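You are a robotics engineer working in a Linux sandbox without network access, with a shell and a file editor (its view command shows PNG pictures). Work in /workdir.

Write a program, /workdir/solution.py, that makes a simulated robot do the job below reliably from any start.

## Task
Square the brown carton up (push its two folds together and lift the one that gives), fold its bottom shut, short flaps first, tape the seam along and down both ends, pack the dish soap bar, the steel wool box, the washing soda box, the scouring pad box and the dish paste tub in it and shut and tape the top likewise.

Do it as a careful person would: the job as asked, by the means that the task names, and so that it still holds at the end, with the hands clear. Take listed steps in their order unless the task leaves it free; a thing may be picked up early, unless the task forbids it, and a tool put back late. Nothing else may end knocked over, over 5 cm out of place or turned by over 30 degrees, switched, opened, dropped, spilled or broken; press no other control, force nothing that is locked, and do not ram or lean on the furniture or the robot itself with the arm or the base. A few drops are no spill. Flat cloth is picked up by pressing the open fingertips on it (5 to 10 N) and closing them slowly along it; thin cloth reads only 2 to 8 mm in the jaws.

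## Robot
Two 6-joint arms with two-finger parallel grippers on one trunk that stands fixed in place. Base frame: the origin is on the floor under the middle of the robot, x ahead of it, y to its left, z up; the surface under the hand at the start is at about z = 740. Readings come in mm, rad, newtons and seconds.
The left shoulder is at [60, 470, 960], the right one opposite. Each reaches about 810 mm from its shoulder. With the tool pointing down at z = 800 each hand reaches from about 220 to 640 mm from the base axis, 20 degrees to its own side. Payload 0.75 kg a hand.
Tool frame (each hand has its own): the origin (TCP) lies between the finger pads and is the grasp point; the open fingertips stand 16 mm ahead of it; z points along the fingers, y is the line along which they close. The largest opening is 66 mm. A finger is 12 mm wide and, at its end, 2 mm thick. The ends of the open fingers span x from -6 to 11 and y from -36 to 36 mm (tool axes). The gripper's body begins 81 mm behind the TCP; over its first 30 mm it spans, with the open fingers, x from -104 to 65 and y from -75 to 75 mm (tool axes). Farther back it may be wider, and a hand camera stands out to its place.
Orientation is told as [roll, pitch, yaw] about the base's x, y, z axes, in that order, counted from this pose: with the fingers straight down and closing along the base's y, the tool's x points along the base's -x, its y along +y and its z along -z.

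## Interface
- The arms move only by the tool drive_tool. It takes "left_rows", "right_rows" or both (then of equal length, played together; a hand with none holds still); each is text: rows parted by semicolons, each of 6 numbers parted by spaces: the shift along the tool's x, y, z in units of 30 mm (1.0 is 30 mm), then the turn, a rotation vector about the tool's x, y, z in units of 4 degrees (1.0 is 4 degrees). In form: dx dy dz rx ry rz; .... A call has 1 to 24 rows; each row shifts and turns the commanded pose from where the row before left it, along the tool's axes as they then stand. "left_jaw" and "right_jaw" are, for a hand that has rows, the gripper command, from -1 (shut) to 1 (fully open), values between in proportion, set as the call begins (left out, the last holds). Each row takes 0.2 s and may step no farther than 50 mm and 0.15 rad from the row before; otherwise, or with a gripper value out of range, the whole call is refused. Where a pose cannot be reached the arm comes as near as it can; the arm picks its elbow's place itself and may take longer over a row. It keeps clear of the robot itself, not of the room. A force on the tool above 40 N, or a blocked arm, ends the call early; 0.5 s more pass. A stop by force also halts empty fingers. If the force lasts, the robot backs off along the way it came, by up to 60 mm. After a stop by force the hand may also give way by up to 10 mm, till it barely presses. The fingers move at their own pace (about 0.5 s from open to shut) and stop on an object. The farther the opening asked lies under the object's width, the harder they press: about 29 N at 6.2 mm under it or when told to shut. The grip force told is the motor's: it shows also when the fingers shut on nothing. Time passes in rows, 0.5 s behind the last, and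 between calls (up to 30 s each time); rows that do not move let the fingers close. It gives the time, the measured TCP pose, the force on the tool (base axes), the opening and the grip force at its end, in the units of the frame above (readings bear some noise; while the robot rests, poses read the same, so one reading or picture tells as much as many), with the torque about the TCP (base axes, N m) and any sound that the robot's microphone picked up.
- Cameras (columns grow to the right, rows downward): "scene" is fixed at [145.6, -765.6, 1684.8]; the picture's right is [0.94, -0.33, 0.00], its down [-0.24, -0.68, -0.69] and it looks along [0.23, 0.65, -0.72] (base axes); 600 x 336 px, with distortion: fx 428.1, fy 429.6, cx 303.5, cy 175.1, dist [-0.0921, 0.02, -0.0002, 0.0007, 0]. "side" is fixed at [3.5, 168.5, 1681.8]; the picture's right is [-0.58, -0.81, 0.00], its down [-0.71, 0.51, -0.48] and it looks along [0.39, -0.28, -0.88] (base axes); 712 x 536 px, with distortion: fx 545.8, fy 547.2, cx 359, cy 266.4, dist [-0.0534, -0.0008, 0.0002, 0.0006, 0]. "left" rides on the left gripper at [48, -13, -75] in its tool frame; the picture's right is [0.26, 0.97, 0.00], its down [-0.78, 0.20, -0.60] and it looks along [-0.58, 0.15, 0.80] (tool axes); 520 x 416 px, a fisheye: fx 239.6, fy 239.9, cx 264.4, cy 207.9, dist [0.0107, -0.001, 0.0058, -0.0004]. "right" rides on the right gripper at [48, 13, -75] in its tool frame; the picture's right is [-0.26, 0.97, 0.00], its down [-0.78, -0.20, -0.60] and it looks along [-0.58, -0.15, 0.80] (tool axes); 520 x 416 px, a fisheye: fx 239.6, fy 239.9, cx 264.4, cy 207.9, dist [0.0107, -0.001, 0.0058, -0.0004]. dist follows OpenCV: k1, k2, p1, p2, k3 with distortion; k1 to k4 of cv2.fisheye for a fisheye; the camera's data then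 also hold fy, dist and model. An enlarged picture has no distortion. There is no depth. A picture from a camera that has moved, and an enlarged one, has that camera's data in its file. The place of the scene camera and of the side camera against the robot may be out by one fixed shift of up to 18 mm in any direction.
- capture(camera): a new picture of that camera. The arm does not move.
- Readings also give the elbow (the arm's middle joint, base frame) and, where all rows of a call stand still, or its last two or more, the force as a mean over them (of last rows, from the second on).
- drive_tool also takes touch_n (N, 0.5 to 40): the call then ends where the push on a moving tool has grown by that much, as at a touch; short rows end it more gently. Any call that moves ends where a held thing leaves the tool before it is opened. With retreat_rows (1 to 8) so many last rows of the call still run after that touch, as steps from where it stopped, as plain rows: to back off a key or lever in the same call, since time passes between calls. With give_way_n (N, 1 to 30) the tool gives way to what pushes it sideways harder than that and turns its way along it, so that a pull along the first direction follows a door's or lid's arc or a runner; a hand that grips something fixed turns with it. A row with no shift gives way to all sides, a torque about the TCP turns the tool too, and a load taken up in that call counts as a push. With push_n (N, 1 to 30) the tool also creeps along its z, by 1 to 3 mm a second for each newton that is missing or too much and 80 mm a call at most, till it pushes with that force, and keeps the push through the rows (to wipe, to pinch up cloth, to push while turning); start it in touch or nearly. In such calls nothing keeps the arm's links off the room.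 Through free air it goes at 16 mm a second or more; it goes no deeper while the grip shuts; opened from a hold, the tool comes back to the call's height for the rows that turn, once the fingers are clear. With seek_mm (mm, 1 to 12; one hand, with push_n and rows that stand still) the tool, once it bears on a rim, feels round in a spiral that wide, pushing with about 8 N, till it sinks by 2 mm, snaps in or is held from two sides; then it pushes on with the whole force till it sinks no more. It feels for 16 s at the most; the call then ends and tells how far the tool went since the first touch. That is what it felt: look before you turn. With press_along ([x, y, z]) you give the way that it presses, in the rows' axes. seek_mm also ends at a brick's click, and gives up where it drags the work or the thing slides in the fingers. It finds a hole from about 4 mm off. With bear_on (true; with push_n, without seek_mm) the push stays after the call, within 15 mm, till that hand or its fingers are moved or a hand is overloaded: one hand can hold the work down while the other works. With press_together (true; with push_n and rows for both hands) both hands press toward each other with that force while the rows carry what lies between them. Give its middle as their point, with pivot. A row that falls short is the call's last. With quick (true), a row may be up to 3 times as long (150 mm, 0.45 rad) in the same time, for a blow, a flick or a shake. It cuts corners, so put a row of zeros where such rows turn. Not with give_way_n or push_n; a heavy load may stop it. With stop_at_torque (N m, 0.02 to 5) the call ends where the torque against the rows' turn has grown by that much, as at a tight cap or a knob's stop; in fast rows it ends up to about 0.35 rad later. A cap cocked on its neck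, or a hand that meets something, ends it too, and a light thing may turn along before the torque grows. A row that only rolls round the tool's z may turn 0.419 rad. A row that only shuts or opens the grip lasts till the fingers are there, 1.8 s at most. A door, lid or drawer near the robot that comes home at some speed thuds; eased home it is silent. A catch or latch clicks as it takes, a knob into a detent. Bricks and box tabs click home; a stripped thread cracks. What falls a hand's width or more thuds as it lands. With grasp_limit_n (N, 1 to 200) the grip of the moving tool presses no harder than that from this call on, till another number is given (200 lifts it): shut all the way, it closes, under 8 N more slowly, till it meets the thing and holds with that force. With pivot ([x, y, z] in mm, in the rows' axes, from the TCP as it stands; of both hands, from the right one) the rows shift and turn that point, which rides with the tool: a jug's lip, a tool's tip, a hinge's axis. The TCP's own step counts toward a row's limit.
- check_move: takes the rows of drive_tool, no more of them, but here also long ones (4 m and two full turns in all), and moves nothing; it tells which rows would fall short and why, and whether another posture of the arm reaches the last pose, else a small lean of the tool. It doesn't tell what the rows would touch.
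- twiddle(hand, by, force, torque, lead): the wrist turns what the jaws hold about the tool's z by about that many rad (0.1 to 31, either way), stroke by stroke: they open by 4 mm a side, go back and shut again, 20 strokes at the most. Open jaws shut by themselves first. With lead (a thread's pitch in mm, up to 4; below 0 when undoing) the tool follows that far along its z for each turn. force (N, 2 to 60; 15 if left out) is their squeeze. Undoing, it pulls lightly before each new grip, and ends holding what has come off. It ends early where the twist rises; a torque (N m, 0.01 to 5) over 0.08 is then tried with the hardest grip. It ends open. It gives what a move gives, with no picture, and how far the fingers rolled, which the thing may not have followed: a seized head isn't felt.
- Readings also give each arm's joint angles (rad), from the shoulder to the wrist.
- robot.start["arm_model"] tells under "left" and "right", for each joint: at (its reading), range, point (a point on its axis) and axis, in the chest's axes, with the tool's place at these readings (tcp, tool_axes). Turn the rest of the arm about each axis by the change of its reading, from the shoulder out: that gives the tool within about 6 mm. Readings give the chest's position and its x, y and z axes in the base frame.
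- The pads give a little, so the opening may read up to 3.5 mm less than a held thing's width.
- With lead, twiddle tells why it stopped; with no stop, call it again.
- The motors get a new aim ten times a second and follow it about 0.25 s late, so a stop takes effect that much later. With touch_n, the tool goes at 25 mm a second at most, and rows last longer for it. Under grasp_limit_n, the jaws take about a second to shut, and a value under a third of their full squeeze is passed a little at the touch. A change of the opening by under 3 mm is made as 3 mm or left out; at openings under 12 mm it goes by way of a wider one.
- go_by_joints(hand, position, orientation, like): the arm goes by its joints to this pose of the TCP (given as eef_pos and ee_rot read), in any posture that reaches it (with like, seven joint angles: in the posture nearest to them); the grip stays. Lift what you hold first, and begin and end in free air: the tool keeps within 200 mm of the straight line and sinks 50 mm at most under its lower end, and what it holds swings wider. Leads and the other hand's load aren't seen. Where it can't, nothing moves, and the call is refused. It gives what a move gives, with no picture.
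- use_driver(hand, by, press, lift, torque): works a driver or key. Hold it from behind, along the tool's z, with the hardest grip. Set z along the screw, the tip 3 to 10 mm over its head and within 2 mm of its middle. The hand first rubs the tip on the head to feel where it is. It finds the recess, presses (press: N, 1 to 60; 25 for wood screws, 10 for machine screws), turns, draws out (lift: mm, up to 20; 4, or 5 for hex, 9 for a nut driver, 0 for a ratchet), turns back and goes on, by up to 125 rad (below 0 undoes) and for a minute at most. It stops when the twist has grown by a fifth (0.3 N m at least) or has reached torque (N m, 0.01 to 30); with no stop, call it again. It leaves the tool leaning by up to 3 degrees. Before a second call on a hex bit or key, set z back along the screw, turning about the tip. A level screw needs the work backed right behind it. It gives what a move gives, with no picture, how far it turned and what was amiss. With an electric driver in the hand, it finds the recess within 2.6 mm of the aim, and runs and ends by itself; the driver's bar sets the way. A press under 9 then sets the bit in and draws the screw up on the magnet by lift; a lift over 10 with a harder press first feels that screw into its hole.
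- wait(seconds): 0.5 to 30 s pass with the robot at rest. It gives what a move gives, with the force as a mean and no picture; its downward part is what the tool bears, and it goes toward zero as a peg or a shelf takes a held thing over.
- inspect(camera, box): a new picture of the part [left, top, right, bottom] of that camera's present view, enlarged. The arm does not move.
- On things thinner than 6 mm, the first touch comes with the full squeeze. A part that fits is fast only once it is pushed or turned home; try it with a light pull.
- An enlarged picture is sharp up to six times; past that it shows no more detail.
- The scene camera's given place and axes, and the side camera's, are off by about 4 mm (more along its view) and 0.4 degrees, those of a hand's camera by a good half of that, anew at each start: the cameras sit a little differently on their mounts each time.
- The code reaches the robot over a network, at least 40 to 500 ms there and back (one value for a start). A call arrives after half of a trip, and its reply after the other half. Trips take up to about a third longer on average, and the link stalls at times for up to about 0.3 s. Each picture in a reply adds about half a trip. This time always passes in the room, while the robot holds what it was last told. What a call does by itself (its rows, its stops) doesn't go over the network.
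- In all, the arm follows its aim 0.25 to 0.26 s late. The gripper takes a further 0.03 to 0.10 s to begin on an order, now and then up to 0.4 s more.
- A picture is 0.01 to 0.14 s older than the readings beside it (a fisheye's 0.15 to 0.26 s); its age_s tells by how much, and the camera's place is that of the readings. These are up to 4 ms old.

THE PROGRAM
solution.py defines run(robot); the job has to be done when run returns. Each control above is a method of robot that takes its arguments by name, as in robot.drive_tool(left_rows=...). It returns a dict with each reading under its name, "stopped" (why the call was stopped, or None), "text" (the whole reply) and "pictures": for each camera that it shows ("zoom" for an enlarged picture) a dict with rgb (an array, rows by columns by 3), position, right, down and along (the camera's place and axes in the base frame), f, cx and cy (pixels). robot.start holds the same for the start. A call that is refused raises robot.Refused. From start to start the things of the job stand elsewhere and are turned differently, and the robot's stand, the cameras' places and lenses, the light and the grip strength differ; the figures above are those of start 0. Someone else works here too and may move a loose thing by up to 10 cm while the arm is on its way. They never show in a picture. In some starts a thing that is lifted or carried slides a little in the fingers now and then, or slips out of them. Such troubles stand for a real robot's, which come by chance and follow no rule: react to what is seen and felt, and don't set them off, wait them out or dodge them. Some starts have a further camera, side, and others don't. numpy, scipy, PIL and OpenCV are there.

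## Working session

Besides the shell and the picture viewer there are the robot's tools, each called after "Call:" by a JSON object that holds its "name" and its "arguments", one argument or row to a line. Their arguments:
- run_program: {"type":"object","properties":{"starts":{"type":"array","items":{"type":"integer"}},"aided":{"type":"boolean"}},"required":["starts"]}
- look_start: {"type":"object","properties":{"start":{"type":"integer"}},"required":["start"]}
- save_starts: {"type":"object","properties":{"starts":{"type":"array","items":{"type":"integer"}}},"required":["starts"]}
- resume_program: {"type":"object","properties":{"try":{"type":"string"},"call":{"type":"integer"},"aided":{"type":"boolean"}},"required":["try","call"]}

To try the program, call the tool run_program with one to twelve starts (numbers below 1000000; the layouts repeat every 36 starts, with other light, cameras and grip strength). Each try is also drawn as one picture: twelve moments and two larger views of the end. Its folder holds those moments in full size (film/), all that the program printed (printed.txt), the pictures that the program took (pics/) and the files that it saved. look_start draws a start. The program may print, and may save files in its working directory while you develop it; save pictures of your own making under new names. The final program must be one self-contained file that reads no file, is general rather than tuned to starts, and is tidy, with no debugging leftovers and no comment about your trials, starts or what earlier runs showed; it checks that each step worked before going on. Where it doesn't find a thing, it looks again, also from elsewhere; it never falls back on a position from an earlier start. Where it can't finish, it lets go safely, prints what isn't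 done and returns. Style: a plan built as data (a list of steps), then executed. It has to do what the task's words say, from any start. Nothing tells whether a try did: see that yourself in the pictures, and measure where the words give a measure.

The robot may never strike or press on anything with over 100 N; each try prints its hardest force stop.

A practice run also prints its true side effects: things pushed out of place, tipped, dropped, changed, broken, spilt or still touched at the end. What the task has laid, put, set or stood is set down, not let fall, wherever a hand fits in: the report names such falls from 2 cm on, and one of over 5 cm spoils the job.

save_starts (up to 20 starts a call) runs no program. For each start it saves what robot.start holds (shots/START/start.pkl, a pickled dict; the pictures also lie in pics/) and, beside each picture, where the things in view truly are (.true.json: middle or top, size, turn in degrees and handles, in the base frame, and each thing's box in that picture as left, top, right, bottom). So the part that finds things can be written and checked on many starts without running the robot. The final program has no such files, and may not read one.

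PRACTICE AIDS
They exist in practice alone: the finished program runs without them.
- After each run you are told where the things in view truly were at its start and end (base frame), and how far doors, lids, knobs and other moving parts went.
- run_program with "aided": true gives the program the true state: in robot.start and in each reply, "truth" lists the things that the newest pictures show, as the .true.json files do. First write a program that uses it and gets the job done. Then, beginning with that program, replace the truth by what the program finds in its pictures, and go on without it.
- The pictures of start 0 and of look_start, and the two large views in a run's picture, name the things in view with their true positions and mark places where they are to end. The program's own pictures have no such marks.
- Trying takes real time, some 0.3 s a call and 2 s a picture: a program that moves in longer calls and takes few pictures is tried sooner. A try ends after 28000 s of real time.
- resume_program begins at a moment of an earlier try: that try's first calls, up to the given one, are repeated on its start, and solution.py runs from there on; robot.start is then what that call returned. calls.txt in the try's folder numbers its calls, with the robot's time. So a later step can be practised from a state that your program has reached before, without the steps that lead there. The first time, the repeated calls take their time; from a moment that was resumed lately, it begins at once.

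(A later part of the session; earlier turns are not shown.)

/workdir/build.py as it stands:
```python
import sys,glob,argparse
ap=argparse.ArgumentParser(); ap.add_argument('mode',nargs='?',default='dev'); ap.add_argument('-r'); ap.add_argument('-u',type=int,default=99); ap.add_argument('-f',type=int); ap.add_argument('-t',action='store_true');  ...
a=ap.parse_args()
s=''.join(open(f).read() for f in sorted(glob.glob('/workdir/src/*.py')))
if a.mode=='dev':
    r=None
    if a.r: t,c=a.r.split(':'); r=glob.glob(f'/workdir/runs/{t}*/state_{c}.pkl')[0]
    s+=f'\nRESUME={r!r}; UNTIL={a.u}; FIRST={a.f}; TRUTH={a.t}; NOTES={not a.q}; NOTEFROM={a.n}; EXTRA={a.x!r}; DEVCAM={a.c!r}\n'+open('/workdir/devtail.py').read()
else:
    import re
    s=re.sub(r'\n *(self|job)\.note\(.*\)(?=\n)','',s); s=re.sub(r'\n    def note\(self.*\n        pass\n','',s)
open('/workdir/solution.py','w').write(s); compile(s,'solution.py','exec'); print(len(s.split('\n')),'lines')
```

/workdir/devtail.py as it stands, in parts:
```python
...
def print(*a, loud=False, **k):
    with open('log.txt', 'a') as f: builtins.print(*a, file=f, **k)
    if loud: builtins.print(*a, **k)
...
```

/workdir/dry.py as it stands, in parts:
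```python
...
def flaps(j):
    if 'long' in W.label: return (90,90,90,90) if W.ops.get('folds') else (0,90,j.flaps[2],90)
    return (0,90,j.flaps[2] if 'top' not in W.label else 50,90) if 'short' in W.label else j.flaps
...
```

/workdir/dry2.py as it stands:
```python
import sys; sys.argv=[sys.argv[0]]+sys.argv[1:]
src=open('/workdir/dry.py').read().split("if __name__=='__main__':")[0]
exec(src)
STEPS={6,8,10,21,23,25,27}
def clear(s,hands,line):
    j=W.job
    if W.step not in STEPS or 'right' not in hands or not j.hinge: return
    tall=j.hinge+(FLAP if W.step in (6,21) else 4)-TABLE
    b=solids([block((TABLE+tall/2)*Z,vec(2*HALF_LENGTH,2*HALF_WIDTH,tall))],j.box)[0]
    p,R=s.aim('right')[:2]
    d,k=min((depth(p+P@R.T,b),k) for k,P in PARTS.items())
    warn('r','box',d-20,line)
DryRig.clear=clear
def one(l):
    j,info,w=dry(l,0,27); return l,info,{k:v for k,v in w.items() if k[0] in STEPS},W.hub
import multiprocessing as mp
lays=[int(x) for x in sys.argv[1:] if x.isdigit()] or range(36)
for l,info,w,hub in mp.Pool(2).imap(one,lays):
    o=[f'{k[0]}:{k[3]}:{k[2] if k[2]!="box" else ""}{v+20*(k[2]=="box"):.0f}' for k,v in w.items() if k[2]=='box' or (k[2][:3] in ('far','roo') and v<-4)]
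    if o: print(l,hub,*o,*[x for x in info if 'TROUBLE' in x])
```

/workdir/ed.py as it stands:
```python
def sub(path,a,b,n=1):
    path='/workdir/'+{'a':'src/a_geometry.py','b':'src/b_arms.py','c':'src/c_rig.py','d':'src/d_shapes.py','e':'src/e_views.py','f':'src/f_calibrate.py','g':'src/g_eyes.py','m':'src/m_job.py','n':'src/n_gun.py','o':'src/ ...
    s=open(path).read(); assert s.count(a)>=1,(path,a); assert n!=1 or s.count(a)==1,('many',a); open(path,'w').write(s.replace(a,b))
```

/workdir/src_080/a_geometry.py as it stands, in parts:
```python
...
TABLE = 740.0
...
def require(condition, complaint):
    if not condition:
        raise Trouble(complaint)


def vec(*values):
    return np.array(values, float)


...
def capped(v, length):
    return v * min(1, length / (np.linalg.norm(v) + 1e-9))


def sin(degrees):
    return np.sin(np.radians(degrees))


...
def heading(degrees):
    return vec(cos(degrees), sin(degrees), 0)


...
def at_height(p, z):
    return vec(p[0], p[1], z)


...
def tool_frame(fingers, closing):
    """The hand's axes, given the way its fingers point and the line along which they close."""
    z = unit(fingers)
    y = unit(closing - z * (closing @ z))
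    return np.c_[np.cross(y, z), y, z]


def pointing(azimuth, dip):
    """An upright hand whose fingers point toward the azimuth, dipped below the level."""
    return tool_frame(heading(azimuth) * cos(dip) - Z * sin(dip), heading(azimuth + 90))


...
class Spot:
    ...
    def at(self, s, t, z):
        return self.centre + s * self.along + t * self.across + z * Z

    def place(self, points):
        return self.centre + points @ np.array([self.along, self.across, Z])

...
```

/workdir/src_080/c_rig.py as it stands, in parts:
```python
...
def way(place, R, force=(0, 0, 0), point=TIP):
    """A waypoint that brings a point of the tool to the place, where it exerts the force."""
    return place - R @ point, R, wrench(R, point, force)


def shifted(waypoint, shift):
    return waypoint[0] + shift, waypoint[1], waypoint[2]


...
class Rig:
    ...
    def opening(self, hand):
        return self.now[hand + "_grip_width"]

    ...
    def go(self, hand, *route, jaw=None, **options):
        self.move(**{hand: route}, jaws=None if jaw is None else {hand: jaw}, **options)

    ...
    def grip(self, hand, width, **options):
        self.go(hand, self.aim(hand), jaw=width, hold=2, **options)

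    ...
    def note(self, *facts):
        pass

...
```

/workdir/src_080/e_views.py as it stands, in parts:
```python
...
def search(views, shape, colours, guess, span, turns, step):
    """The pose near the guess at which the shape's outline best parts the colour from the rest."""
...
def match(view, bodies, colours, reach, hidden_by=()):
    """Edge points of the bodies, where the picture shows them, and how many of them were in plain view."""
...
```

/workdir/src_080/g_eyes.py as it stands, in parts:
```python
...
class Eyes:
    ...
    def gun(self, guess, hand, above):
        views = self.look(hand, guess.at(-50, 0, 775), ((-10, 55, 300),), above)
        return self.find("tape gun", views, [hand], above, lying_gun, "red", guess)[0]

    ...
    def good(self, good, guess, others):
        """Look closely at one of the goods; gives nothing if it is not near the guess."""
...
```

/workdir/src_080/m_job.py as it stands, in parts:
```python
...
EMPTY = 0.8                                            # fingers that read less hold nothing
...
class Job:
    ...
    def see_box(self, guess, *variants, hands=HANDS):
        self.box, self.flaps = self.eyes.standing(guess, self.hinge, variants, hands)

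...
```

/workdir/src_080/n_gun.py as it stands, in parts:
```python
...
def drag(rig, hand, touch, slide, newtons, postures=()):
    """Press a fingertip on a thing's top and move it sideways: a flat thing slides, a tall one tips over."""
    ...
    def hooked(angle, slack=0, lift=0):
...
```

```bash
cd /workdir && python3 - <<'E'
from ed import sub
sub('d','''    """One of the things to pack: its size, the colours of its label's ground and ink, and how well a picture has to match."""

    def __init__(self, name, size, ground, ink, likeness, is_round=False):
        self.name, self.size, self.is_round = name, vec(*size), is_round
''','''    """One of the things to pack: its size, the colours of its label's ground and ink, and how well a picture has to match.

    The fingers take it at the dip; what is taken steeper than it is packed touches down with its near end first.
    """

    def __init__(self, name, size, ground, ink, likeness, is_round=False, dip=58):
        self.name, self.size, self.is_round, self.dip = name, vec(*size), is_round, dip
''')
sub('d','GREEN, 0.5)','GREEN, 0.5, dip=65)')
sub('d','WHITE, 0.72)','WHITE, 0.72, dip=66)')
sub('d','0.6, is_round=True)','0.6, is_round=True, dip=70)')
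sub('o','''    return way(at_height(spot.centre, TABLE + good.size[2] - down + lift) + ahead * heading(azimuth),
               pointing(azimuth, 70 if good.is_round else 58))''','''    return way(at_height(spot.centre, TABLE + good.size[2] - down + lift) + ahead * heading(azimuth), pointing(azimuth, good.dip))''')
sub('g','''            for span, turns in ((35, 9), (130, 30)):''','''            for span, turns in ((35, 9), (130, 30), (130, 70))[:3 if stances else 2]:''')
sub('n','''    rig.go("right", shifted(hooked(gun.yaw, 10), vec(-60, -50, 95)), hooked(gun.yaw, 10, 35), jaw=66)
''','''    def over(waypoint):
        """Above the waypoint: back toward the arm where the handle is far off, away from the carton where it is near."""
        return shifted(waypoint, vec(np.interp(waypoint[0][0], [535, 600], [30, -60]), -50, 95))

    rig.go("right", over(hooked(gun.yaw, 10)), hooked(gun.yaw, 10, 35), jaw=66)
''')
sub('n','''shifted(hooked(yaw, 15), vec(-10, -10, 35)), shifted(hooked(yaw, 15), vec(-60, -50, 95)), step=20)''','''shifted(hooked(yaw, 15), vec(0, -10, 35)), over(hooked(yaw, 15)), step=20)''')
sub('m','''        return way(spot.at(s, -71.75, job.hinge + z), tool_frame(-0.45 * spot.along - Z, -spot.across))
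''','''        return way(spot.at(s, leans - 71.75, job.hinge + z), tool_frame(-0.45 * spot.along - Z, -spot.across))

    def require_flap():
        require(rig.opening("left") > EMPTY, "the far flap is not in the fingers")
''')
sub('m','''    rig, start = job.rig, job.box

    def pinching(share, z):''','''    rig, start, leans = job.rig, job.box, 40 * sin(np.clip(job.flaps[0], -25, 25))

    def pinching(share, z):''')
sub('m','''    rig.grip("left", 0)
    rig.go("left", *[pinching(share, 41)''','''    rig.grip("left", 0)
    require_flap()
    rig.go("left", *[pinching(share, 41)''')
sub('m','''    job.note("turned")
    require(rig.opening("left") > EMPTY, "the far flap is not in the fingers")
''','''    job.note("turned")
    require_flap()
''')
sub('m','''    far, _, near, _ = job.flaps
    if far < 25:''','''    job.see_box(job.box, job.flaps)
    far, _, near, _ = job.flaps
    if far < 25:''')
E
python3 - <<'E'
import glob,re
# far-flap angles that the fits reported before a pinch (true value is about 0)
import numpy as np
A=[]
for f in sorted(glob.glob('/workdir/runs/07[2-6]_*/log.txt')):
    last=None
    for l in open(f):
        m=re.search(r'fit: \[([^\]]*)\] ([\d.]+)',l)
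        if m:
            v=list(map(float,m[1].split(',')))
            if len(v)==10 and float(m[2])>.65: last=v
        if re.search(r'^#\d+ turned',l) and last: A.append(last[3])
print(len(A),np.percentile(A,[0,2,10,50,90,98,100]))
E
```

```text
46 [-2.46  -2.262 -1.015  0.235  1.275  2.107  2.62 ]
```

```bash
cd /workdir && timeout 200 python3 dry2.py 0 2 16 18 21 24 25 31 5 2>&1 | tail; timeout 300 python3 dry.py -q -i > /tmp/new.txt 2>&1; mv src src_new; cp -r src_080 src; timeout 300 python3 dry.py -q -i > /tmp/old.txt 2>&1; rm -r src; mv src_new src; diff <(sed -E 's/ t=[0-9]+//; s/ [a-z][0-9]+(,[a-z][0-9]+)*$//' /tmp/old.txt) <(sed -E 's/ t=[0-9]+//; s/ [a-z][0-9]+(,[a-z][0-9]+)*$//' /tmp/new.txt) | cut -c1-230
```

```text
0 [611. 143.] 6:n88:0 6:n90:13 6:n96:10 27:n124:9 27:n110:9 27:n112:15
2 [608. 104.] 6:n88:5 6:n90:19
16 [626. 137.] 6:n88:15
18 [627. 137.] 6:n88:16
21 [624. 134.] 6:n88:13
24 [592. 212.] 6:n88:-11 6:n90:-2 6:n96:4 6:n98:5 6:n99:5 6:n124:7 27:n124:-25 27:n110:-16 27:n112:-8 27:n85:11 27:n87:-17 27:n88:-16
25 [609. 156.] 6:n85:19 6:n88:-2 6:n90:11 6:n96:3 6:n124:19 27:n124:-1 27:n110:-1 27:n112:5 27:n87:13 27:n88:17
31 [617. 154.] 6:n85:19 6:n88:6 6:n90:19 6:n96:10 27:n124:6 27:n110:6 27:n112:12 27:n87:19
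5 [718.  30.] 6:n85:far-12 6:n87:far-15 6:n87:room1-11 6:n88:far-14 6:n88:room1-10 27:n88:far-10 27:n88:room1-7
34c34
< 33 1:drag 2:drag 2:set_dowx3 ready=[-51 -85],62 6:slide_g 27:slide_g
---
> 33 1:drag 2:drag 2:set_dowx3 ready=[-51 -85],62 6:slide_g 16:drag 27:slide_g
```

```bash
cd /workdir && for f in runs/07[89]_*/log.txt; do echo $f; grep -E "TRUE (dropped|retrieving) \[\('red|fallen: .* 0\.[6-9][0-9]? [0-9]{3}|fallen: .* 1\.0 " $f | cut -c1-110 | awk '/TRUE/{print;next} {if($2!=p)print; p=$2}'; done | head -70
```

```text
runs/078_start0/log.txt
TRUE dropped [('red tape gun', [559.0, 37.0, 789.0], -70.0, 90)] 295
runs/078_start16/log.txt
TRUE dropped [('red tape gun', [626.0, 61.0, 789.0], -100.0, 90)] 327
runs/078_start20/log.txt
TRUE dropped [('red tape gun', [573.0, -160.0, 769.0], -39.0, 0)] 208
TRUE retrieving [('red tape gun', [367.0, -252.0, 769.0], -8.0, 0)] 221
runs/078_start26/log.txt
TRUE dropped [('red tape gun', [704.0, 58.0, 767.0], -96.0, 176)] 261
runs/078_start3/log.txt
TRUE dropped [('red tape gun', [637.0, -48.0, 792.0], -55.0, 90)] 203
runs/078_start30/log.txt
TRUE dropped [('red tape gun', [662.0, 53.0, 789.0], -115.0, 90)] 174
runs/078_start9/log.txt
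TRUE dropped [('red tape gun', [692.0, -30.0, 767.0], -100.0, 176)] 256
runs/079_start20/log.txt
TRUE dropped [('red tape gun', [657.0, -327.0, 769.0], 50.0, 0)] 111
   eyes #118 fallen: [673.62, -292.63, 51.41, 769.34, -1.01, -0.07] 0.92 368
TRUE retrieving [('red tape gun', [623.0, -47.0, 769.0], 61.0, 0)] 131
   eyes #138 fallen: [634.39, -10.03, 61.46, 768.0, -0.79, -0.69] 0.97 442
runs/079_start26/log.txt
TRUE dropped [('red tape gun', [594.0, -118.0, 778.0], 31.0, 9)] 105
   eyes #112 fallen: [624.84, -82.33, 32.02, 772.36, 5.36, -6.49] 0.96 463
   eyes #127 fallen: [624.19, -81.49, 31.55, 772.56, 5.51, -5.73] 0.97 484
runs/079_start3/log.txt
TRUE dropped [('red tape gun', [625.0, -72.0, 881.0], 40.0, 74)] 109
   eyes #123 fallen: [660.64, 17.61, 46.08, 768.01, -0.96, -1.04] 0.99 447
TRUE retrieving [('red tape gun', [626.0, -40.0, 769.0], 62.0, 0)] 131
   eyes #138 fallen: [632.03, -5.75, 61.65, 768.03, -0.76, -1.18] 0.97 444
runs/079_start30/log.txt
TRUE dropped [('red tape gun', [609.0, -187.0, 769.0], 47.0, 0)] 78
   eyes #85 fallen: [624.22, -150.09, 47.78, 768.37, -0.88, -1.48] 0.98 457
TRUE retrieving [('red tape gun', [587.0, 27.0, 769.0], 63.0, 0)] 96
   eyes #103 fallen: [592.29, 68.15, 63.34, 768.08, -0.69, -1.38] 0.98 443
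runs/079_start39/log.txt
TRUE dropped [('red tape gun', [659.0, -258.0, 783.0], 67.0, 14)] 107
   eyes #114 fallen: [660.72, -224.33, 68.2, 773.94, 8.25, -11.08] 0.98 410
TRUE retrieving [('red tape gun', [683.0, -193.0, 779.0], 66.0, 10)] 122
   eyes #129 fallen: [686.34, -159.44, 66.61, 772.17, 5.71, -8.26] 0.98 434
TRUE retrieving [('red tape gun', [702.0, -160.0, 769.0], 70.0, 0)] 137
   eyes #144 fallen: [679.26, -138.42, 78.62, 767.42, -1.08, -0.24] 0.91 394
TRUE retrieving [('red tape gun', [685.0, -172.0, 769.0], 79.0, 0)] 152
   eyes #159 fallen: [680.04, -137.57, 79.22, 767.3, -0.93, -0.4] 0.97 429
TRUE retrieving [('red tape gun', [672.0, -171.0, 769.0], 64.0, 0)] 167
   eyes #174 fallen: [676.83, -136.94, 64.15, 767.83, -0.89, -0.95] 0.96 441
TRUE retrieving [('red tape gun', [626.0, -41.0, 769.0], 61.0, 0)] 185
   eyes #192 fallen: [633.66, -6.93, 60.41, 767.35, -0.64, -1.06] 0.98 446
runs/079_start56/log.txt
TRUE dropped [('red tape gun', [658.0, -247.0, 769.0], 40.0, 0)] 104
   eyes #111 fallen: [681.4, -216.99, 40.64, 768.68, -1.03, -0.57] 0.99 436
TRUE retrieving [('red tape gun', [620.0, -45.0, 769.0], 62.0, 0)] 120
   eyes #127 fallen: [630.74, -8.47, 61.94, 768.09, -0.74, -0.77] 0.98 442
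runs/079_start62/log.txt
TRUE dropped [('red tape gun', [614.0, -205.0, 769.0], 52.0, 0)] 109
   eyes #116 fallen: [635.21, -162.9, 53.38, 768.47, -0.51, -1.32] 0.97 454
   eyes #130 fallen: [635.3, -162.78, 53.29, 768.6, -0.72, -1.64] 0.97 456
TRUE retrieving [('red tape gun', [585.0, 12.0, 769.0], 60.0, 0)] 142
   eyes #149 fallen: [597.21, 56.05, 61.65, 767.91, -0.85, -1.3] 0.98 443
```

```bash
cd /workdir && python3 - <<'E'
from ed import sub
sub('n','''        elif max(abs(pitch), abs(roll)) > 6:
            drag(rig, "right", gun.at(0, 0, height + 28), 90 * gun.along, 7)''','''        elif max(abs(pitch), abs(roll)) > 3.5:
            drag(rig, "right", gun.at(0, 0, height + 28), capped(place.centre + 20 * place.along - gun.centre, 90), 7)''')
E
grep -n "class Spot" -A14 src/a_geometry.py; python3 dry.py 3 25 -q | tail -3; python3 build.py final
```

```text
103:class Spot:
104-    """A place on the table with a heading; s runs along the heading and t to its left."""
105-
106-    def __init__(self, centre, yaw):
107-        self.centre, self.yaw = at_height(centre, 0), yaw
108-        self.along, self.across = heading(yaw), heading(yaw + 90)
109-
110-    def at(self, s, t, z):
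111-        return self.centre + s * self.along + t * self.across + z * Z
112-
113-    def place(self, points):
114-        return self.centre + points @ np.array([self.along, self.across, Z])
115-
116-    def local(self, point):
117-        return (point - self.centre) @ np.c_[self.along, self.across, Z]
4 l far n=1 25:-8 m215
10 r lift n=2 25:-6 3:-4 n323
25 r lift n=2 25:-6 3:-5 n323
2150 lines
```

Call:
{"name": "run_program", "arguments": {
  "starts": [3013,3048,3091,3096,3148,3201,3209,3253,3310,3338,3368,3387]
}}

```text
start 3013: the program ran to its end; ended at 1250 s after 594 calls; force stops 0; side effects: none; picture: runs/081_start3013/film.png
truly, at the start (base frame, mm): brown carton middle [430.0, 168.0, 742.0], turned -97.0 degrees; dish soap bar middle [298.0, -137.0, 755.0], turned -76.0 degrees; brown carton inside top [386.0, 174.0, 813.0], turned -97.0 degrees; steel wool box middle [694.0, -255.0, 760.0], turned -24.0 degrees; washing soda box middle [416.0, -150.0, 758.0], turned -61.0 degrees; scouring pad box middle [560.0, -133.0, 759.0], turned -94.0 degrees; dish paste tub middle [647.0, -142.0, 759.0], turned 173.0 degrees; brown carton right bottom flap middle [327.0, 10.0, 744.0], turned to -0.0 degrees (shut 90.0, open 0.0); brown carton right wall middle [408.0, -1.0, 744.0], turned to 2.0 degrees (shut 90.0, open 0.0); brown carton back bottom flap middle [327.0, 41.0, 751.0], turned to 0.0 degrees (shut 90.0, open 0.0); brown carton back wall middle [412.0, 29.0, 751.0], turned to 178.0 degrees (shut 90.0, open 0.0); brown carton right top flap middle [490.0, -11.0, 744.0], turned to -0.0 degrees (shut 90.0, open 0.0); folded blue t-shirt middle [411.0, -324.0, 770.0], turned -89.0 degrees; brown carton back top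 flap middle [498.0, 18.0, 751.0], turned to 0.0 degrees (shut 90.0, open 0.0); folded cream t-shirt middle [417.0, -319.0, 750.0], turned -91.0 degrees; brown carton front bottom flap middle [345.0, 179.0, 742.0], turned to 0.0 degrees (shut 90.0, open 0.0)
truly, at the end (base frame, mm): brown carton middle [393.0, 66.0, 792.0], turned -43.0 degrees; dish soap bar middle [318.0, 66.0, 762.0], turned -132.0 degrees; brown carton inside top [344.0, 14.0, 748.0], turned -43.0 degrees; steel wool box middle [412.0, -22.0, 805.0], turned 49.0 degrees; washing soda box middle [366.0, 32.0, 761.0], turned -134.0 degrees; scouring pad box middle [404.0, -19.0, 766.0], turned -132.0 degrees; dish paste tub middle [367.0, 34.0, 798.0], turned -171.0 degrees; brown carton right top flap middle [394.0, -35.0, 839.0], turned to 90.0 degrees (shut 90.0, open 0.0); brown carton back top flap middle [324.0, -17.0, 843.0], turned to 90.1 degrees (shut 90.0, open 0.0); brown carton left top flap middle [299.0, 58.0, 839.0], turned to 90.0 degrees (shut 90.0, open 0.0); brown carton front top flap middle [369.0, 40.0, 843.0], turned to 90.3 degrees (shut 90.0, open 0.0); brown carton back wall middle [300.0, -43.0, 792.0], turned to 92.7 degrees (shut 90.0, open 0.0); brown carton right wall middle [421.0, -58.0, 792.0], turned to 87.3 degrees (shut 90.0, open 0.0); folded blue t-shirt middle [411.0, -324.0, 770.0], turned -89.0 degrees; brown carton left wall middle [272.0, 81.0, 792.0], turned to 87.3 degrees (shut 90.0, open 0.0); folded cream t-shirt middle [417.0, -319.0, 750.0], turned -91.0 degrees
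truly, parts that move: brown carton right bottom flap turns from 90 (shut) to 0 (open) degrees: -0 at the start, -0 to 147.6 on the way, 89.7 at the end; brown carton right wall turns from 90 (shut) to 0 (open) degrees: 2 at the start, 2 to 135 on the way, 87.3 at the end; brown carton back bottom flap turns from 90 (shut) to 0 (open) degrees: 0 at the start, -8 to 90.4 on the way, 90 at the end; brown carton back wall turns from 90 (shut) to 0 (open) degrees: 178 at the start, 45 to 178 on the way, 92.7 at the end; brown carton right top flap turns from 90 (shut) to 0 (open) degrees: -0 at the start, -0 to 103.4 on the way, 90 at the end; brown carton back top flap turns from 90 (shut) to 0 (open) degrees: 0 at the start, -0.3 to 90.4 on the way, 90.1 at the end; brown carton front bottom flap turns from 90 (shut) to 0 (open) degrees: 0 at the start, -1.5 to 90.4 on the way, 90 at the end; brown carton left bottom flap turns from 90 (shut) to 0 (open) degrees: 0 at the start, 0 to 146.8 on the way, 89.7 at the end
The carton is packed and taped.

start 3048: the program ran to its end; ended at 1252 s after 572 calls; force stops 0; side effects: none; picture: runs/081_start3048/film.png
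truly, at the start (base frame, mm): brown carton middle [308.0, 212.0, 742.0], turned -85.0 degrees; dish soap bar middle [297.0, -90.0, 755.0], turned -92.0 degrees; brown carton inside top [264.0, 208.0, 813.0], turned -85.0 degrees; steel wool box middle [373.0, -79.0, 760.0], turned -95.0 degrees; washing soda box middle [460.0, -71.0, 758.0], turned -87.0 degrees; scouring pad box middle [595.0, -99.0, 759.0], turned -114.0 degrees; dish paste tub middle [596.0, -249.0, 759.0], turned -94.0 degrees; brown carton left top flap middle [388.0, 250.0, 748.0], turned to 0.0 degrees (shut 90.0, open 0.0); brown carton left wall middle [306.0, 242.0, 748.0], turned to 2.0 degrees (shut 90.0, open 0.0); brown carton front top flap middle [394.0, 220.0, 742.0], turned to 0.0 degrees (shut 90.0, open 0.0); folded blue t-shirt middle [411.0, -274.0, 770.0], turned -89.0 degrees; brown carton back top flap middle [407.0, 81.0, 751.0], turned to 0.0 degrees (shut 90.0, open 0.0); brown carton back wall middle [321.0, 73.0, 751.0], turned to 178.0 degrees (shut 90.0, open 0.0); brown carton left bottom flap middle [223.0, 234.0, 748.0], turned to 0.0 degrees (shut 90.0, open 0.0); brown carton front bottom flap middle [222.0, 204.0, 742.0], turned to 0.0 degrees (shut 90.0, open 0.0); folded cream t-shirt middle [417.0, -269.0, 750.0], turned -91.0 degrees
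truly, at the end (base frame, mm): brown carton middle [375.0, 102.0, 792.0], turned -32.0 degrees; dish soap bar middle [302.0, 88.0, 762.0], turned -121.0 degrees; brown carton inside top [337.0, 41.0, 748.0], turned -32.0 degrees; steel wool box middle [413.0, 18.0, 805.0], turned -120.0 degrees; washing soda box middle [356.0, 67.0, 761.0], turned -124.0 degrees; scouring pad box middle [408.0, 17.0, 766.0], turned -124.0 degrees; dish paste tub middle [357.0, 65.0, 798.0], turned -58.0 degrees; brown carton front top flap middle [356.0, 72.0, 843.0], turned to 90.3 degrees (shut 90.0, open 0.0); brown carton back top flap middle [323.0, 7.0, 843.0], turned to 90.1 degrees (shut 90.0, open 0.0); brown carton left top flap middle [284.0, 76.0, 839.0], turned to 90.0 degrees (shut 90.0, open 0.0); brown carton right top flap middle [394.0, 3.0, 839.0], turned to 90.0 degrees (shut 90.0, open 0.0); folded blue t-shirt middle [411.0, -274.0, 770.0], turned -89.0 degrees; brown carton back wall middle [303.0, -23.0, 792.0], turned to 92.7 degrees (shut 90.0, open 0.0); folded cream t-shirt middle [417.0, -269.0, 750.0], turned -91.0 degrees; brown carton left wall middle [253.0, 94.0, 792.0], turned to 87.3 degrees (shut 90.0, open 0.0); brown carton right wall middle [425.0, -15.0, 792.0], turned to 87.3 degrees (shut 90.0, open 0.0)
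truly, parts that move: brown carton left top flap turns from 90 (shut) to 0 (open) degrees: 0 at the start, 0 to 147.5 on the way, 90 at the end; brown carton left wall turns from 90 (shut) to 0 (open) degrees: 2 at the start, 2 to 135 on the way, 87.3 at the end; brown carton front top flap turns from 90 (shut) to 0 (open) degrees: 0 at the start, -1 to 90.4 on the way, 90.3 at the end; brown carton back top flap turns from 90 (shut) to 0 (open) degrees: 0 at the start, -0.2 to 90.6 on the way, 90.1 at the end; brown carton back wall turns from 90 (shut) to 0 (open) degrees: 178 at the start, 45 to 178 on the way, 92.7 at the end; brown carton left bottom flap turns from 90 (shut) to 0 (open) degrees: 0 at the start, 0 to 146.8 on the way, 89.7 at the end; brown carton front bottom flap turns from 90 (shut) to 0 (open) degrees: 0 at the start, -1.5 to 90.4 on the way, 90 at the end; brown carton right top flap turns from 90 (shut) to 0 (open) degrees: -0 at the start, -0 to 104.1 on the way, 90 at the end
The carton is packed and taped.

start 3091: the program ran to its end; ended at 1552 s after 666 calls; force stops 0; side effects: none; picture: runs/081_start3091/film.png
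truly, at the start (base frame, mm): dish soap bar middle [509.0, -145.0, 755.0], turned 90.0 degrees; brown carton inside top [363.0, 171.0, 813.0], turned -108.0 degrees; steel wool box middle [688.0, -237.0, 760.0], turned 91.0 degrees; washing soda box middle [363.0, -148.0, 758.0], turned 155.0 degrees; scouring pad box middle [599.0, -246.0, 759.0], turned -36.0 degrees; dish paste tub middle [610.0, -133.0, 759.0], turned -156.0 degrees; brown carton left bottom flap middle [336.0, 212.0, 748.0], turned to 0.0 degrees (shut 90.0, open 0.0); brown carton front bottom flap middle [323.0, 185.0, 742.0], turned to 0.0 degrees (shut 90.0, open 0.0); brown carton left wall middle [415.0, 186.0, 748.0], turned to 2.0 degrees (shut 90.0, open 0.0); brown carton back bottom flap middle [279.0, 52.0, 751.0], turned to 0.0 degrees (shut 90.0, open 0.0); purple t-shirt middle [487.0, -555.0, 762.0], its own corners (two of the hem, then the upper outer ends) [[454.0, -575.0, 746.0], [435.0, -564.0, 742.0], [507.0, -608.0, 743.0], [416.0, -507.0, 741.0]], the middle of its top edge [530.0, -538.0, 744.0], 25% lying open; brown carton back wall middle [361.0, 24.0, 751.0], turned to 178.0 degrees (shut 90.0, open 0.0); brown carton left top flap middle [493.0, 160.0, 748.0], turned to 0.0 degrees (shut 90.0, open 0.0); brown carton front top flap middle [487.0, 130.0, 742.0], turned to 0.0 degrees (shut 90.0, open 0.0); brown carton back top flap middle [443.0, -3.0, 751.0], turned to 0.0 degrees (shut 90.0, open 0.0); red tape gun middle [628.0, 116.0, 769.0], turned 103.0 degrees
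truly, at the end (base frame, mm): brown carton middle [390.0, 67.0, 792.0], turned -44.0 degrees; dish soap bar middle [319.0, 60.0, 762.0], turned 43.0 degrees; brown carton inside top [341.0, 15.0, 748.0], turned -44.0 degrees; steel wool box middle [409.0, -25.0, 805.0], turned 49.0 degrees; washing soda box middle [366.0, 35.0, 761.0], turned -135.0 degrees; scouring pad box middle [403.0, -23.0, 766.0], turned 47.0 degrees; dish paste tub middle [363.0, 29.0, 798.0], turned -140.0 degrees; brown carton right top flap middle [390.0, -34.0, 839.0], turned to 90.0 degrees (shut 90.0, open 0.0); brown carton back top flap middle [321.0, -16.0, 843.0], turned to 90.1 degrees (shut 90.0, open 0.0); brown carton left top flap middle [296.0, 59.0, 839.0], turned to 90.0 degrees (shut 90.0, open 0.0); brown carton front top flap middle [366.0, 41.0, 843.0], turned to 90.3 degrees (shut 90.0, open 0.0); brown carton right wall middle [417.0, -58.0, 792.0], turned to 87.3 degrees (shut 90.0, open 0.0); brown carton back wall middle [296.0, -42.0, 792.0], turned to 92.7 degrees (shut 90.0, open 0.0); folded blue t-shirt middle [411.0, -324.0, 770.0], turned -89.0 degrees; brown carton left wall middle [269.0, 83.0, 792.0], turned to 87.3 degrees (shut 90.0, open 0.0); folded cream t-shirt middle [417.0, -319.0, 750.0], turned -91.0 degrees
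truly, parts that move: brown carton left bottom flap turns from 90 (shut) to 0 (open) degrees: 0 at the start, 0 to 146.8 on the way, 89.7 at the end; brown carton front bottom flap turns from 90 (shut) to 0 (open) degrees: 0 at the start, -1.5 to 90.4 on the way, 90 at the end; brown carton left wall turns from 90 (shut) to 0 (open) degrees: 2 at the start, 2 to 135 on the way, 87.3 at the end; brown carton back bottom flap turns from 90 (shut) to 0 (open) degrees: 0 at the start, -6.3 to 90.4 on the way, 90 at the end; brown carton back wall turns from 90 (shut) to 0 (open) degrees: 178 at the start, 45 to 178 on the way, 92.7 at the end; brown carton left top flap turns from 90 (shut) to 0 (open) degrees: 0 at the start, 0 to 147.2 on the way, 90 at the end; brown carton front top flap turns from 90 (shut) to 0 (open) degrees: 0 at the start, -0.8 to 90.4 on the way, 90.3 at the end; brown carton back top flap turns from 90 (shut) to 0 (open) degrees: 0 at the start, 0 to 90.4 on the way, 90.1 at the end
Could not clear the work area: a move was stopped: stopped in row 5 (right hand): the held thing left the tool; the commanded pose is now the measured one
Could not pack the steel wool box on the scouring pads: a move was stopped: stopped in row 6 (right hand): the held thing left the tool; the commanded pose is now the measured one
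The carton is packed and taped.

start 3096: the program ran to its end; ended at 1157 s after 561 calls; force stops 0; side effects: none; picture: runs/081_start3096/film.png
truly, at the start (base frame, mm): brown carton middle [344.0, 105.0, 742.0], turned -65.0 degrees; dish soap bar middle [293.0, -170.0, 755.0], turned -79.0 degrees; brown carton inside top [303.0, 86.0, 813.0], turned -65.0 degrees; steel wool box middle [377.0, -204.0, 760.0], turned -86.0 degrees; washing soda box middle [455.0, -193.0, 758.0], turned 77.0 degrees; scouring pad box middle [543.0, -201.0, 759.0], turned -87.0 degrees; dish paste tub middle [634.0, -155.0, 759.0], turned 177.0 degrees; folded blue t-shirt middle [411.0, -374.0, 770.0], turned -89.0 degrees; folded cream t-shirt middle [417.0, -369.0, 750.0], turned -91.0 degrees; brown carton right bottom flap middle [339.0, -84.0, 744.0], turned to -0.0 degrees (shut 90.0, open 0.0); brown carton right wall middle [414.0, -50.0, 744.0], turned to 2.0 degrees (shut 90.0, open 0.0); brown carton back bottom flap middle [323.0, -58.0, 751.0], turned to 0.0 degrees (shut 90.0, open 0.0); brown carton back wall middle [402.0, -22.0, 751.0], turned to 178.0 degrees (shut 90.0, open 0.0); brown carton left bottom flap middle [256.0, 98.0, 748.0], turned to 0.0 degrees (shut 90.0, open 0.0); brown carton front bottom flap middle [265.0, 69.0, 742.0], turned to 0.0 degrees (shut 90.0, open 0.0); brown carton left wall middle [331.0, 132.0, 748.0], turned to 2.0 degrees (shut 90.0, open 0.0)
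truly, at the end (base frame, mm): brown carton middle [392.0, 59.0, 792.0], turned -46.0 degrees; dish soap bar middle [316.0, 59.0, 762.0], turned -137.0 degrees; brown carton inside top [341.0, 9.0, 748.0], turned -46.0 degrees; steel wool box middle [407.0, -35.0, 805.0], turned -133.0 degrees; washing soda box middle [365.0, 27.0, 761.0], turned 44.0 degrees; scouring pad box middle [397.0, -29.0, 766.0], turned -134.0 degrees; dish paste tub middle [366.0, 23.0, 798.0], turned -167.0 degrees; brown carton right top flap middle [388.0, -42.0, 839.0], turned to 90.0 degrees (shut 90.0, open 0.0); brown carton back top flap middle [319.0, -21.0, 843.0], turned to 90.2 degrees (shut 90.0, open 0.0); brown carton left top flap middle [298.0, 55.0, 839.0], turned to 90.0 degrees (shut 90.0, open 0.0); brown carton front top flap middle [367.0, 34.0, 843.0], turned to 90.3 degrees (shut 90.0, open 0.0); brown carton right wall middle [414.0, -66.0, 792.0], turned to 87.5 degrees (shut 90.0, open 0.0); brown carton back wall middle [294.0, -45.0, 792.0], turned to 92.5 degrees (shut 90.0, open 0.0); brown carton left wall middle [272.0, 80.0, 792.0], turned to 87.5 degrees (shut 90.0, open 0.0); folded blue t-shirt middle [411.0, -374.0, 770.0], turned -89.0 degrees; folded cream t-shirt middle [417.0, -369.0, 750.0], turned -91.0 degrees
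truly, parts that move: brown carton right bottom flap turns from 90 (shut) to 0 (open) degrees: -0 at the start, -0 to 147.3 on the way, 89.7 at the end; brown carton right wall turns from 90 (shut) to 0 (open) degrees: 2 at the start, 2 to 135 on the way, 87.5 at the end; brown carton back bottom flap turns from 90 (shut) to 0 (open) degrees: 0 at the start, -5.5 to 90.4 on the way, 90 at the end; brown carton back wall turns from 90 (shut) to 0 (open) degrees: 178 at the start, 45 to 178 on the way, 92.5 at the end; brown carton left bottom flap turns from 90 (shut) to 0 (open) degrees: 0 at the start, 0 to 147.3 on the way, 89.7 at the end; brown carton front bottom flap turns from 90 (shut) to 0 (open) degrees: 0 at the start, 0 to 90.4 on the way, 90 at the end; brown carton left wall turns from 90 (shut) to 0 (open) degrees: 2 at the start, 2 to 135 on the way, 87.5 at the end; brown carton left top flap turns from 90 (shut) to 0 (open) degrees: 0 at the start, 0 to 147.6 on the way, 90 at the end
The carton is packed and taped.

start 3148: the program ran to its end; ended at 1142 s after 594 calls; force stops 0; side effects: none; picture: runs/081_start3148/film.png
truly, at the start (base frame, mm): brown carton middle [372.0, 138.0, 742.0], turned -76.0 degrees; dish soap bar middle [294.0, -199.0, 755.0], turned -95.0 degrees; brown carton inside top [329.0, 127.0, 813.0], turned -76.0 degrees; steel wool box middle [365.0, -161.0, 760.0], turned -89.0 degrees; washing soda box middle [458.0, -165.0, 758.0], turned -79.0 degrees; scouring pad box middle [614.0, -173.0, 759.0], turned -87.0 degrees; dish paste tub middle [629.0, -341.0, 759.0], turned -95.0 degrees; folded blue t-shirt middle [411.0, -374.0, 770.0], turned -89.0 degrees; brown carton right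 bottom flap middle [332.0, -47.0, 744.0], turned to -0.0 degrees (shut 90.0, open 0.0); brown carton left bottom flap middle [285.0, 147.0, 748.0], turned to 0.0 degrees (shut 90.0, open 0.0); brown carton front bottom flap middle [288.0, 117.0, 742.0], turned to 0.0 degrees (shut 90.0, open 0.0); folded cream t-shirt middle [417.0, -369.0, 750.0], turned -91.0 degrees; brown carton back bottom flap middle [321.0, -19.0, 751.0], turned to 0.0 degrees (shut 90.0, open 0.0); brown carton right wall middle [412.0, -28.0, 744.0], turned to 2.0 degrees (shut 90.0, open 0.0); brown carton left wall middle [365.0, 167.0, 748.0], turned to 2.0 degrees (shut 90.0, open 0.0); brown carton back wall middle [405.0, 2.0, 751.0], turned to 178.0 degrees (shut 90.0, open 0.0)
truly, at the end (base frame, mm): brown carton middle [390.0, 73.0, 792.0], turned -44.0 degrees; dish soap bar middle [315.0, 71.0, 762.0], turned -137.0 degrees; brown carton inside top [340.0, 21.0, 748.0], turned -44.0 degrees; steel wool box middle [406.0, -19.0, 805.0], turned -132.0 degrees; washing soda box middle [363.0, 39.0, 761.0], turned -135.0 degrees; scouring pad box middle [398.0, -17.0, 766.0], turned -135.0 degrees; dish paste tub middle [361.0, 36.0, 798.0], turned -62.0 degrees; brown carton right top flap middle [388.0, -28.0, 839.0], turned to 90.0 degrees (shut 90.0, open 0.0); brown carton back top flap middle [319.0, -8.0, 843.0], turned to 90.2 degrees (shut 90.0, open 0.0); brown carton left top flap middle [296.0, 67.0, 839.0], turned to 90.0 degrees (shut 90.0, open 0.0); brown carton front top flap middle [365.0, 47.0, 843.0], turned to 90.3 degrees (shut 90.0, open 0.0); brown carton right wall middle [415.0, -52.0, 792.0], turned to 87.7 degrees (shut 90.0, open 0.0); brown carton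 back wall middle [294.0, -34.0, 792.0], turned to 92.3 degrees (shut 90.0, open 0.0); brown carton left wall middle [269.0, 91.0, 792.0], turned to 87.7 degrees (shut 90.0, open 0.0); folded blue t-shirt middle [411.0, -374.0, 770.0], turned -89.0 degrees; folded cream t-shirt middle [417.0, -369.0, 750.0], turned -91.0 degrees
truly, parts that move: brown carton right bottom flap turns from 90 (shut) to 0 (open) degrees: -0 at the start, -0 to 147.1 on the way, 89.7 at the end; brown carton left bottom flap turns from 90 (shut) to 0 (open) degrees: 0 at the start, 0 to 147.3 on the way, 89.7 at the end; brown carton front bottom flap turns from 90 (shut) to 0 (open) degrees: 0 at the start, -0.1 to 90.4 on the way, 90 at the end; brown carton back bottom flap turns from 90 (shut) to 0 (open) degrees: 0 at the start, -9.3 to 90.4 on the way, 90 at the end; brown carton right wall turns from 90 (shut) to 0 (open) degrees: 2 at the start, 2 to 135 on the way, 87.7 at the end; brown carton left wall turns from 90 (shut) to 0 (open) degrees: 2 at the start, 2 to 135 on the way, 87.7 at the end; brown carton back wall turns from 90 (shut) to 0 (open) degrees: 178 at the start, 45 to 178 on the way, 92.3 at the end; brown carton left top flap turns from 90 (shut) to 0 (open) degrees: 0 at the start, 0 to 147.4 on the way, 90 at the end
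The carton is packed and taped.

start 3201: the program ran to its end; ended at 1213 s after 615 calls; force stops 0; side effects: none; picture: runs/081_start3201/film.png
truly, at the start (base frame, mm): brown carton middle [421.0, 199.0, 742.0], turned -97.0 degrees; dish soap bar middle [324.0, -163.0, 755.0], turned -15.0 degrees; brown carton inside top [377.0, 204.0, 813.0], turned -97.0 degrees; steel wool box middle [427.0, -92.0, 760.0], turned -101.0 degrees; washing soda box middle [639.0, -277.0, 758.0], turned -90.0 degrees; scouring pad box middle [518.0, -123.0, 759.0], turned 8.0 degrees; dish paste tub middle [634.0, -165.0, 759.0], turned -170.0 degrees; brown carton right bottom flap middle [320.0, 40.0, 744.0], turned to -0.0 degrees (shut 90.0, open 0.0); brown carton right wall middle [401.0, 30.0, 744.0], turned to 2.0 degrees (shut 90.0, open 0.0); brown carton back bottom flap middle [319.0, 70.0, 751.0], turned to 0.0 degrees (shut 90.0, open 0.0); brown carton back wall middle [405.0, 60.0, 751.0], turned to 178.0 degrees (shut 90.0, open 0.0); brown carton left bottom flap middle [343.0, 239.0, 748.0], turned to 0.0 degrees (shut 90.0, open 0.0); brown carton right top flap middle [483.0, 21.0, 744.0], turned to -0.0 degrees (shut 90.0, open 0.0); brown carton front bottom flap middle [336.0, 209.0, 742.0], turned to 0.0 degrees (shut 90.0, open 0.0); brown carton left wall middle [425.0, 229.0, 748.0], turned to 2.0 degrees (shut 90.0, open 0.0); brown carton back top flap middle [491.0, 50.0, 751.0], turned to 0.0 degrees (shut 90.0, open 0.0)
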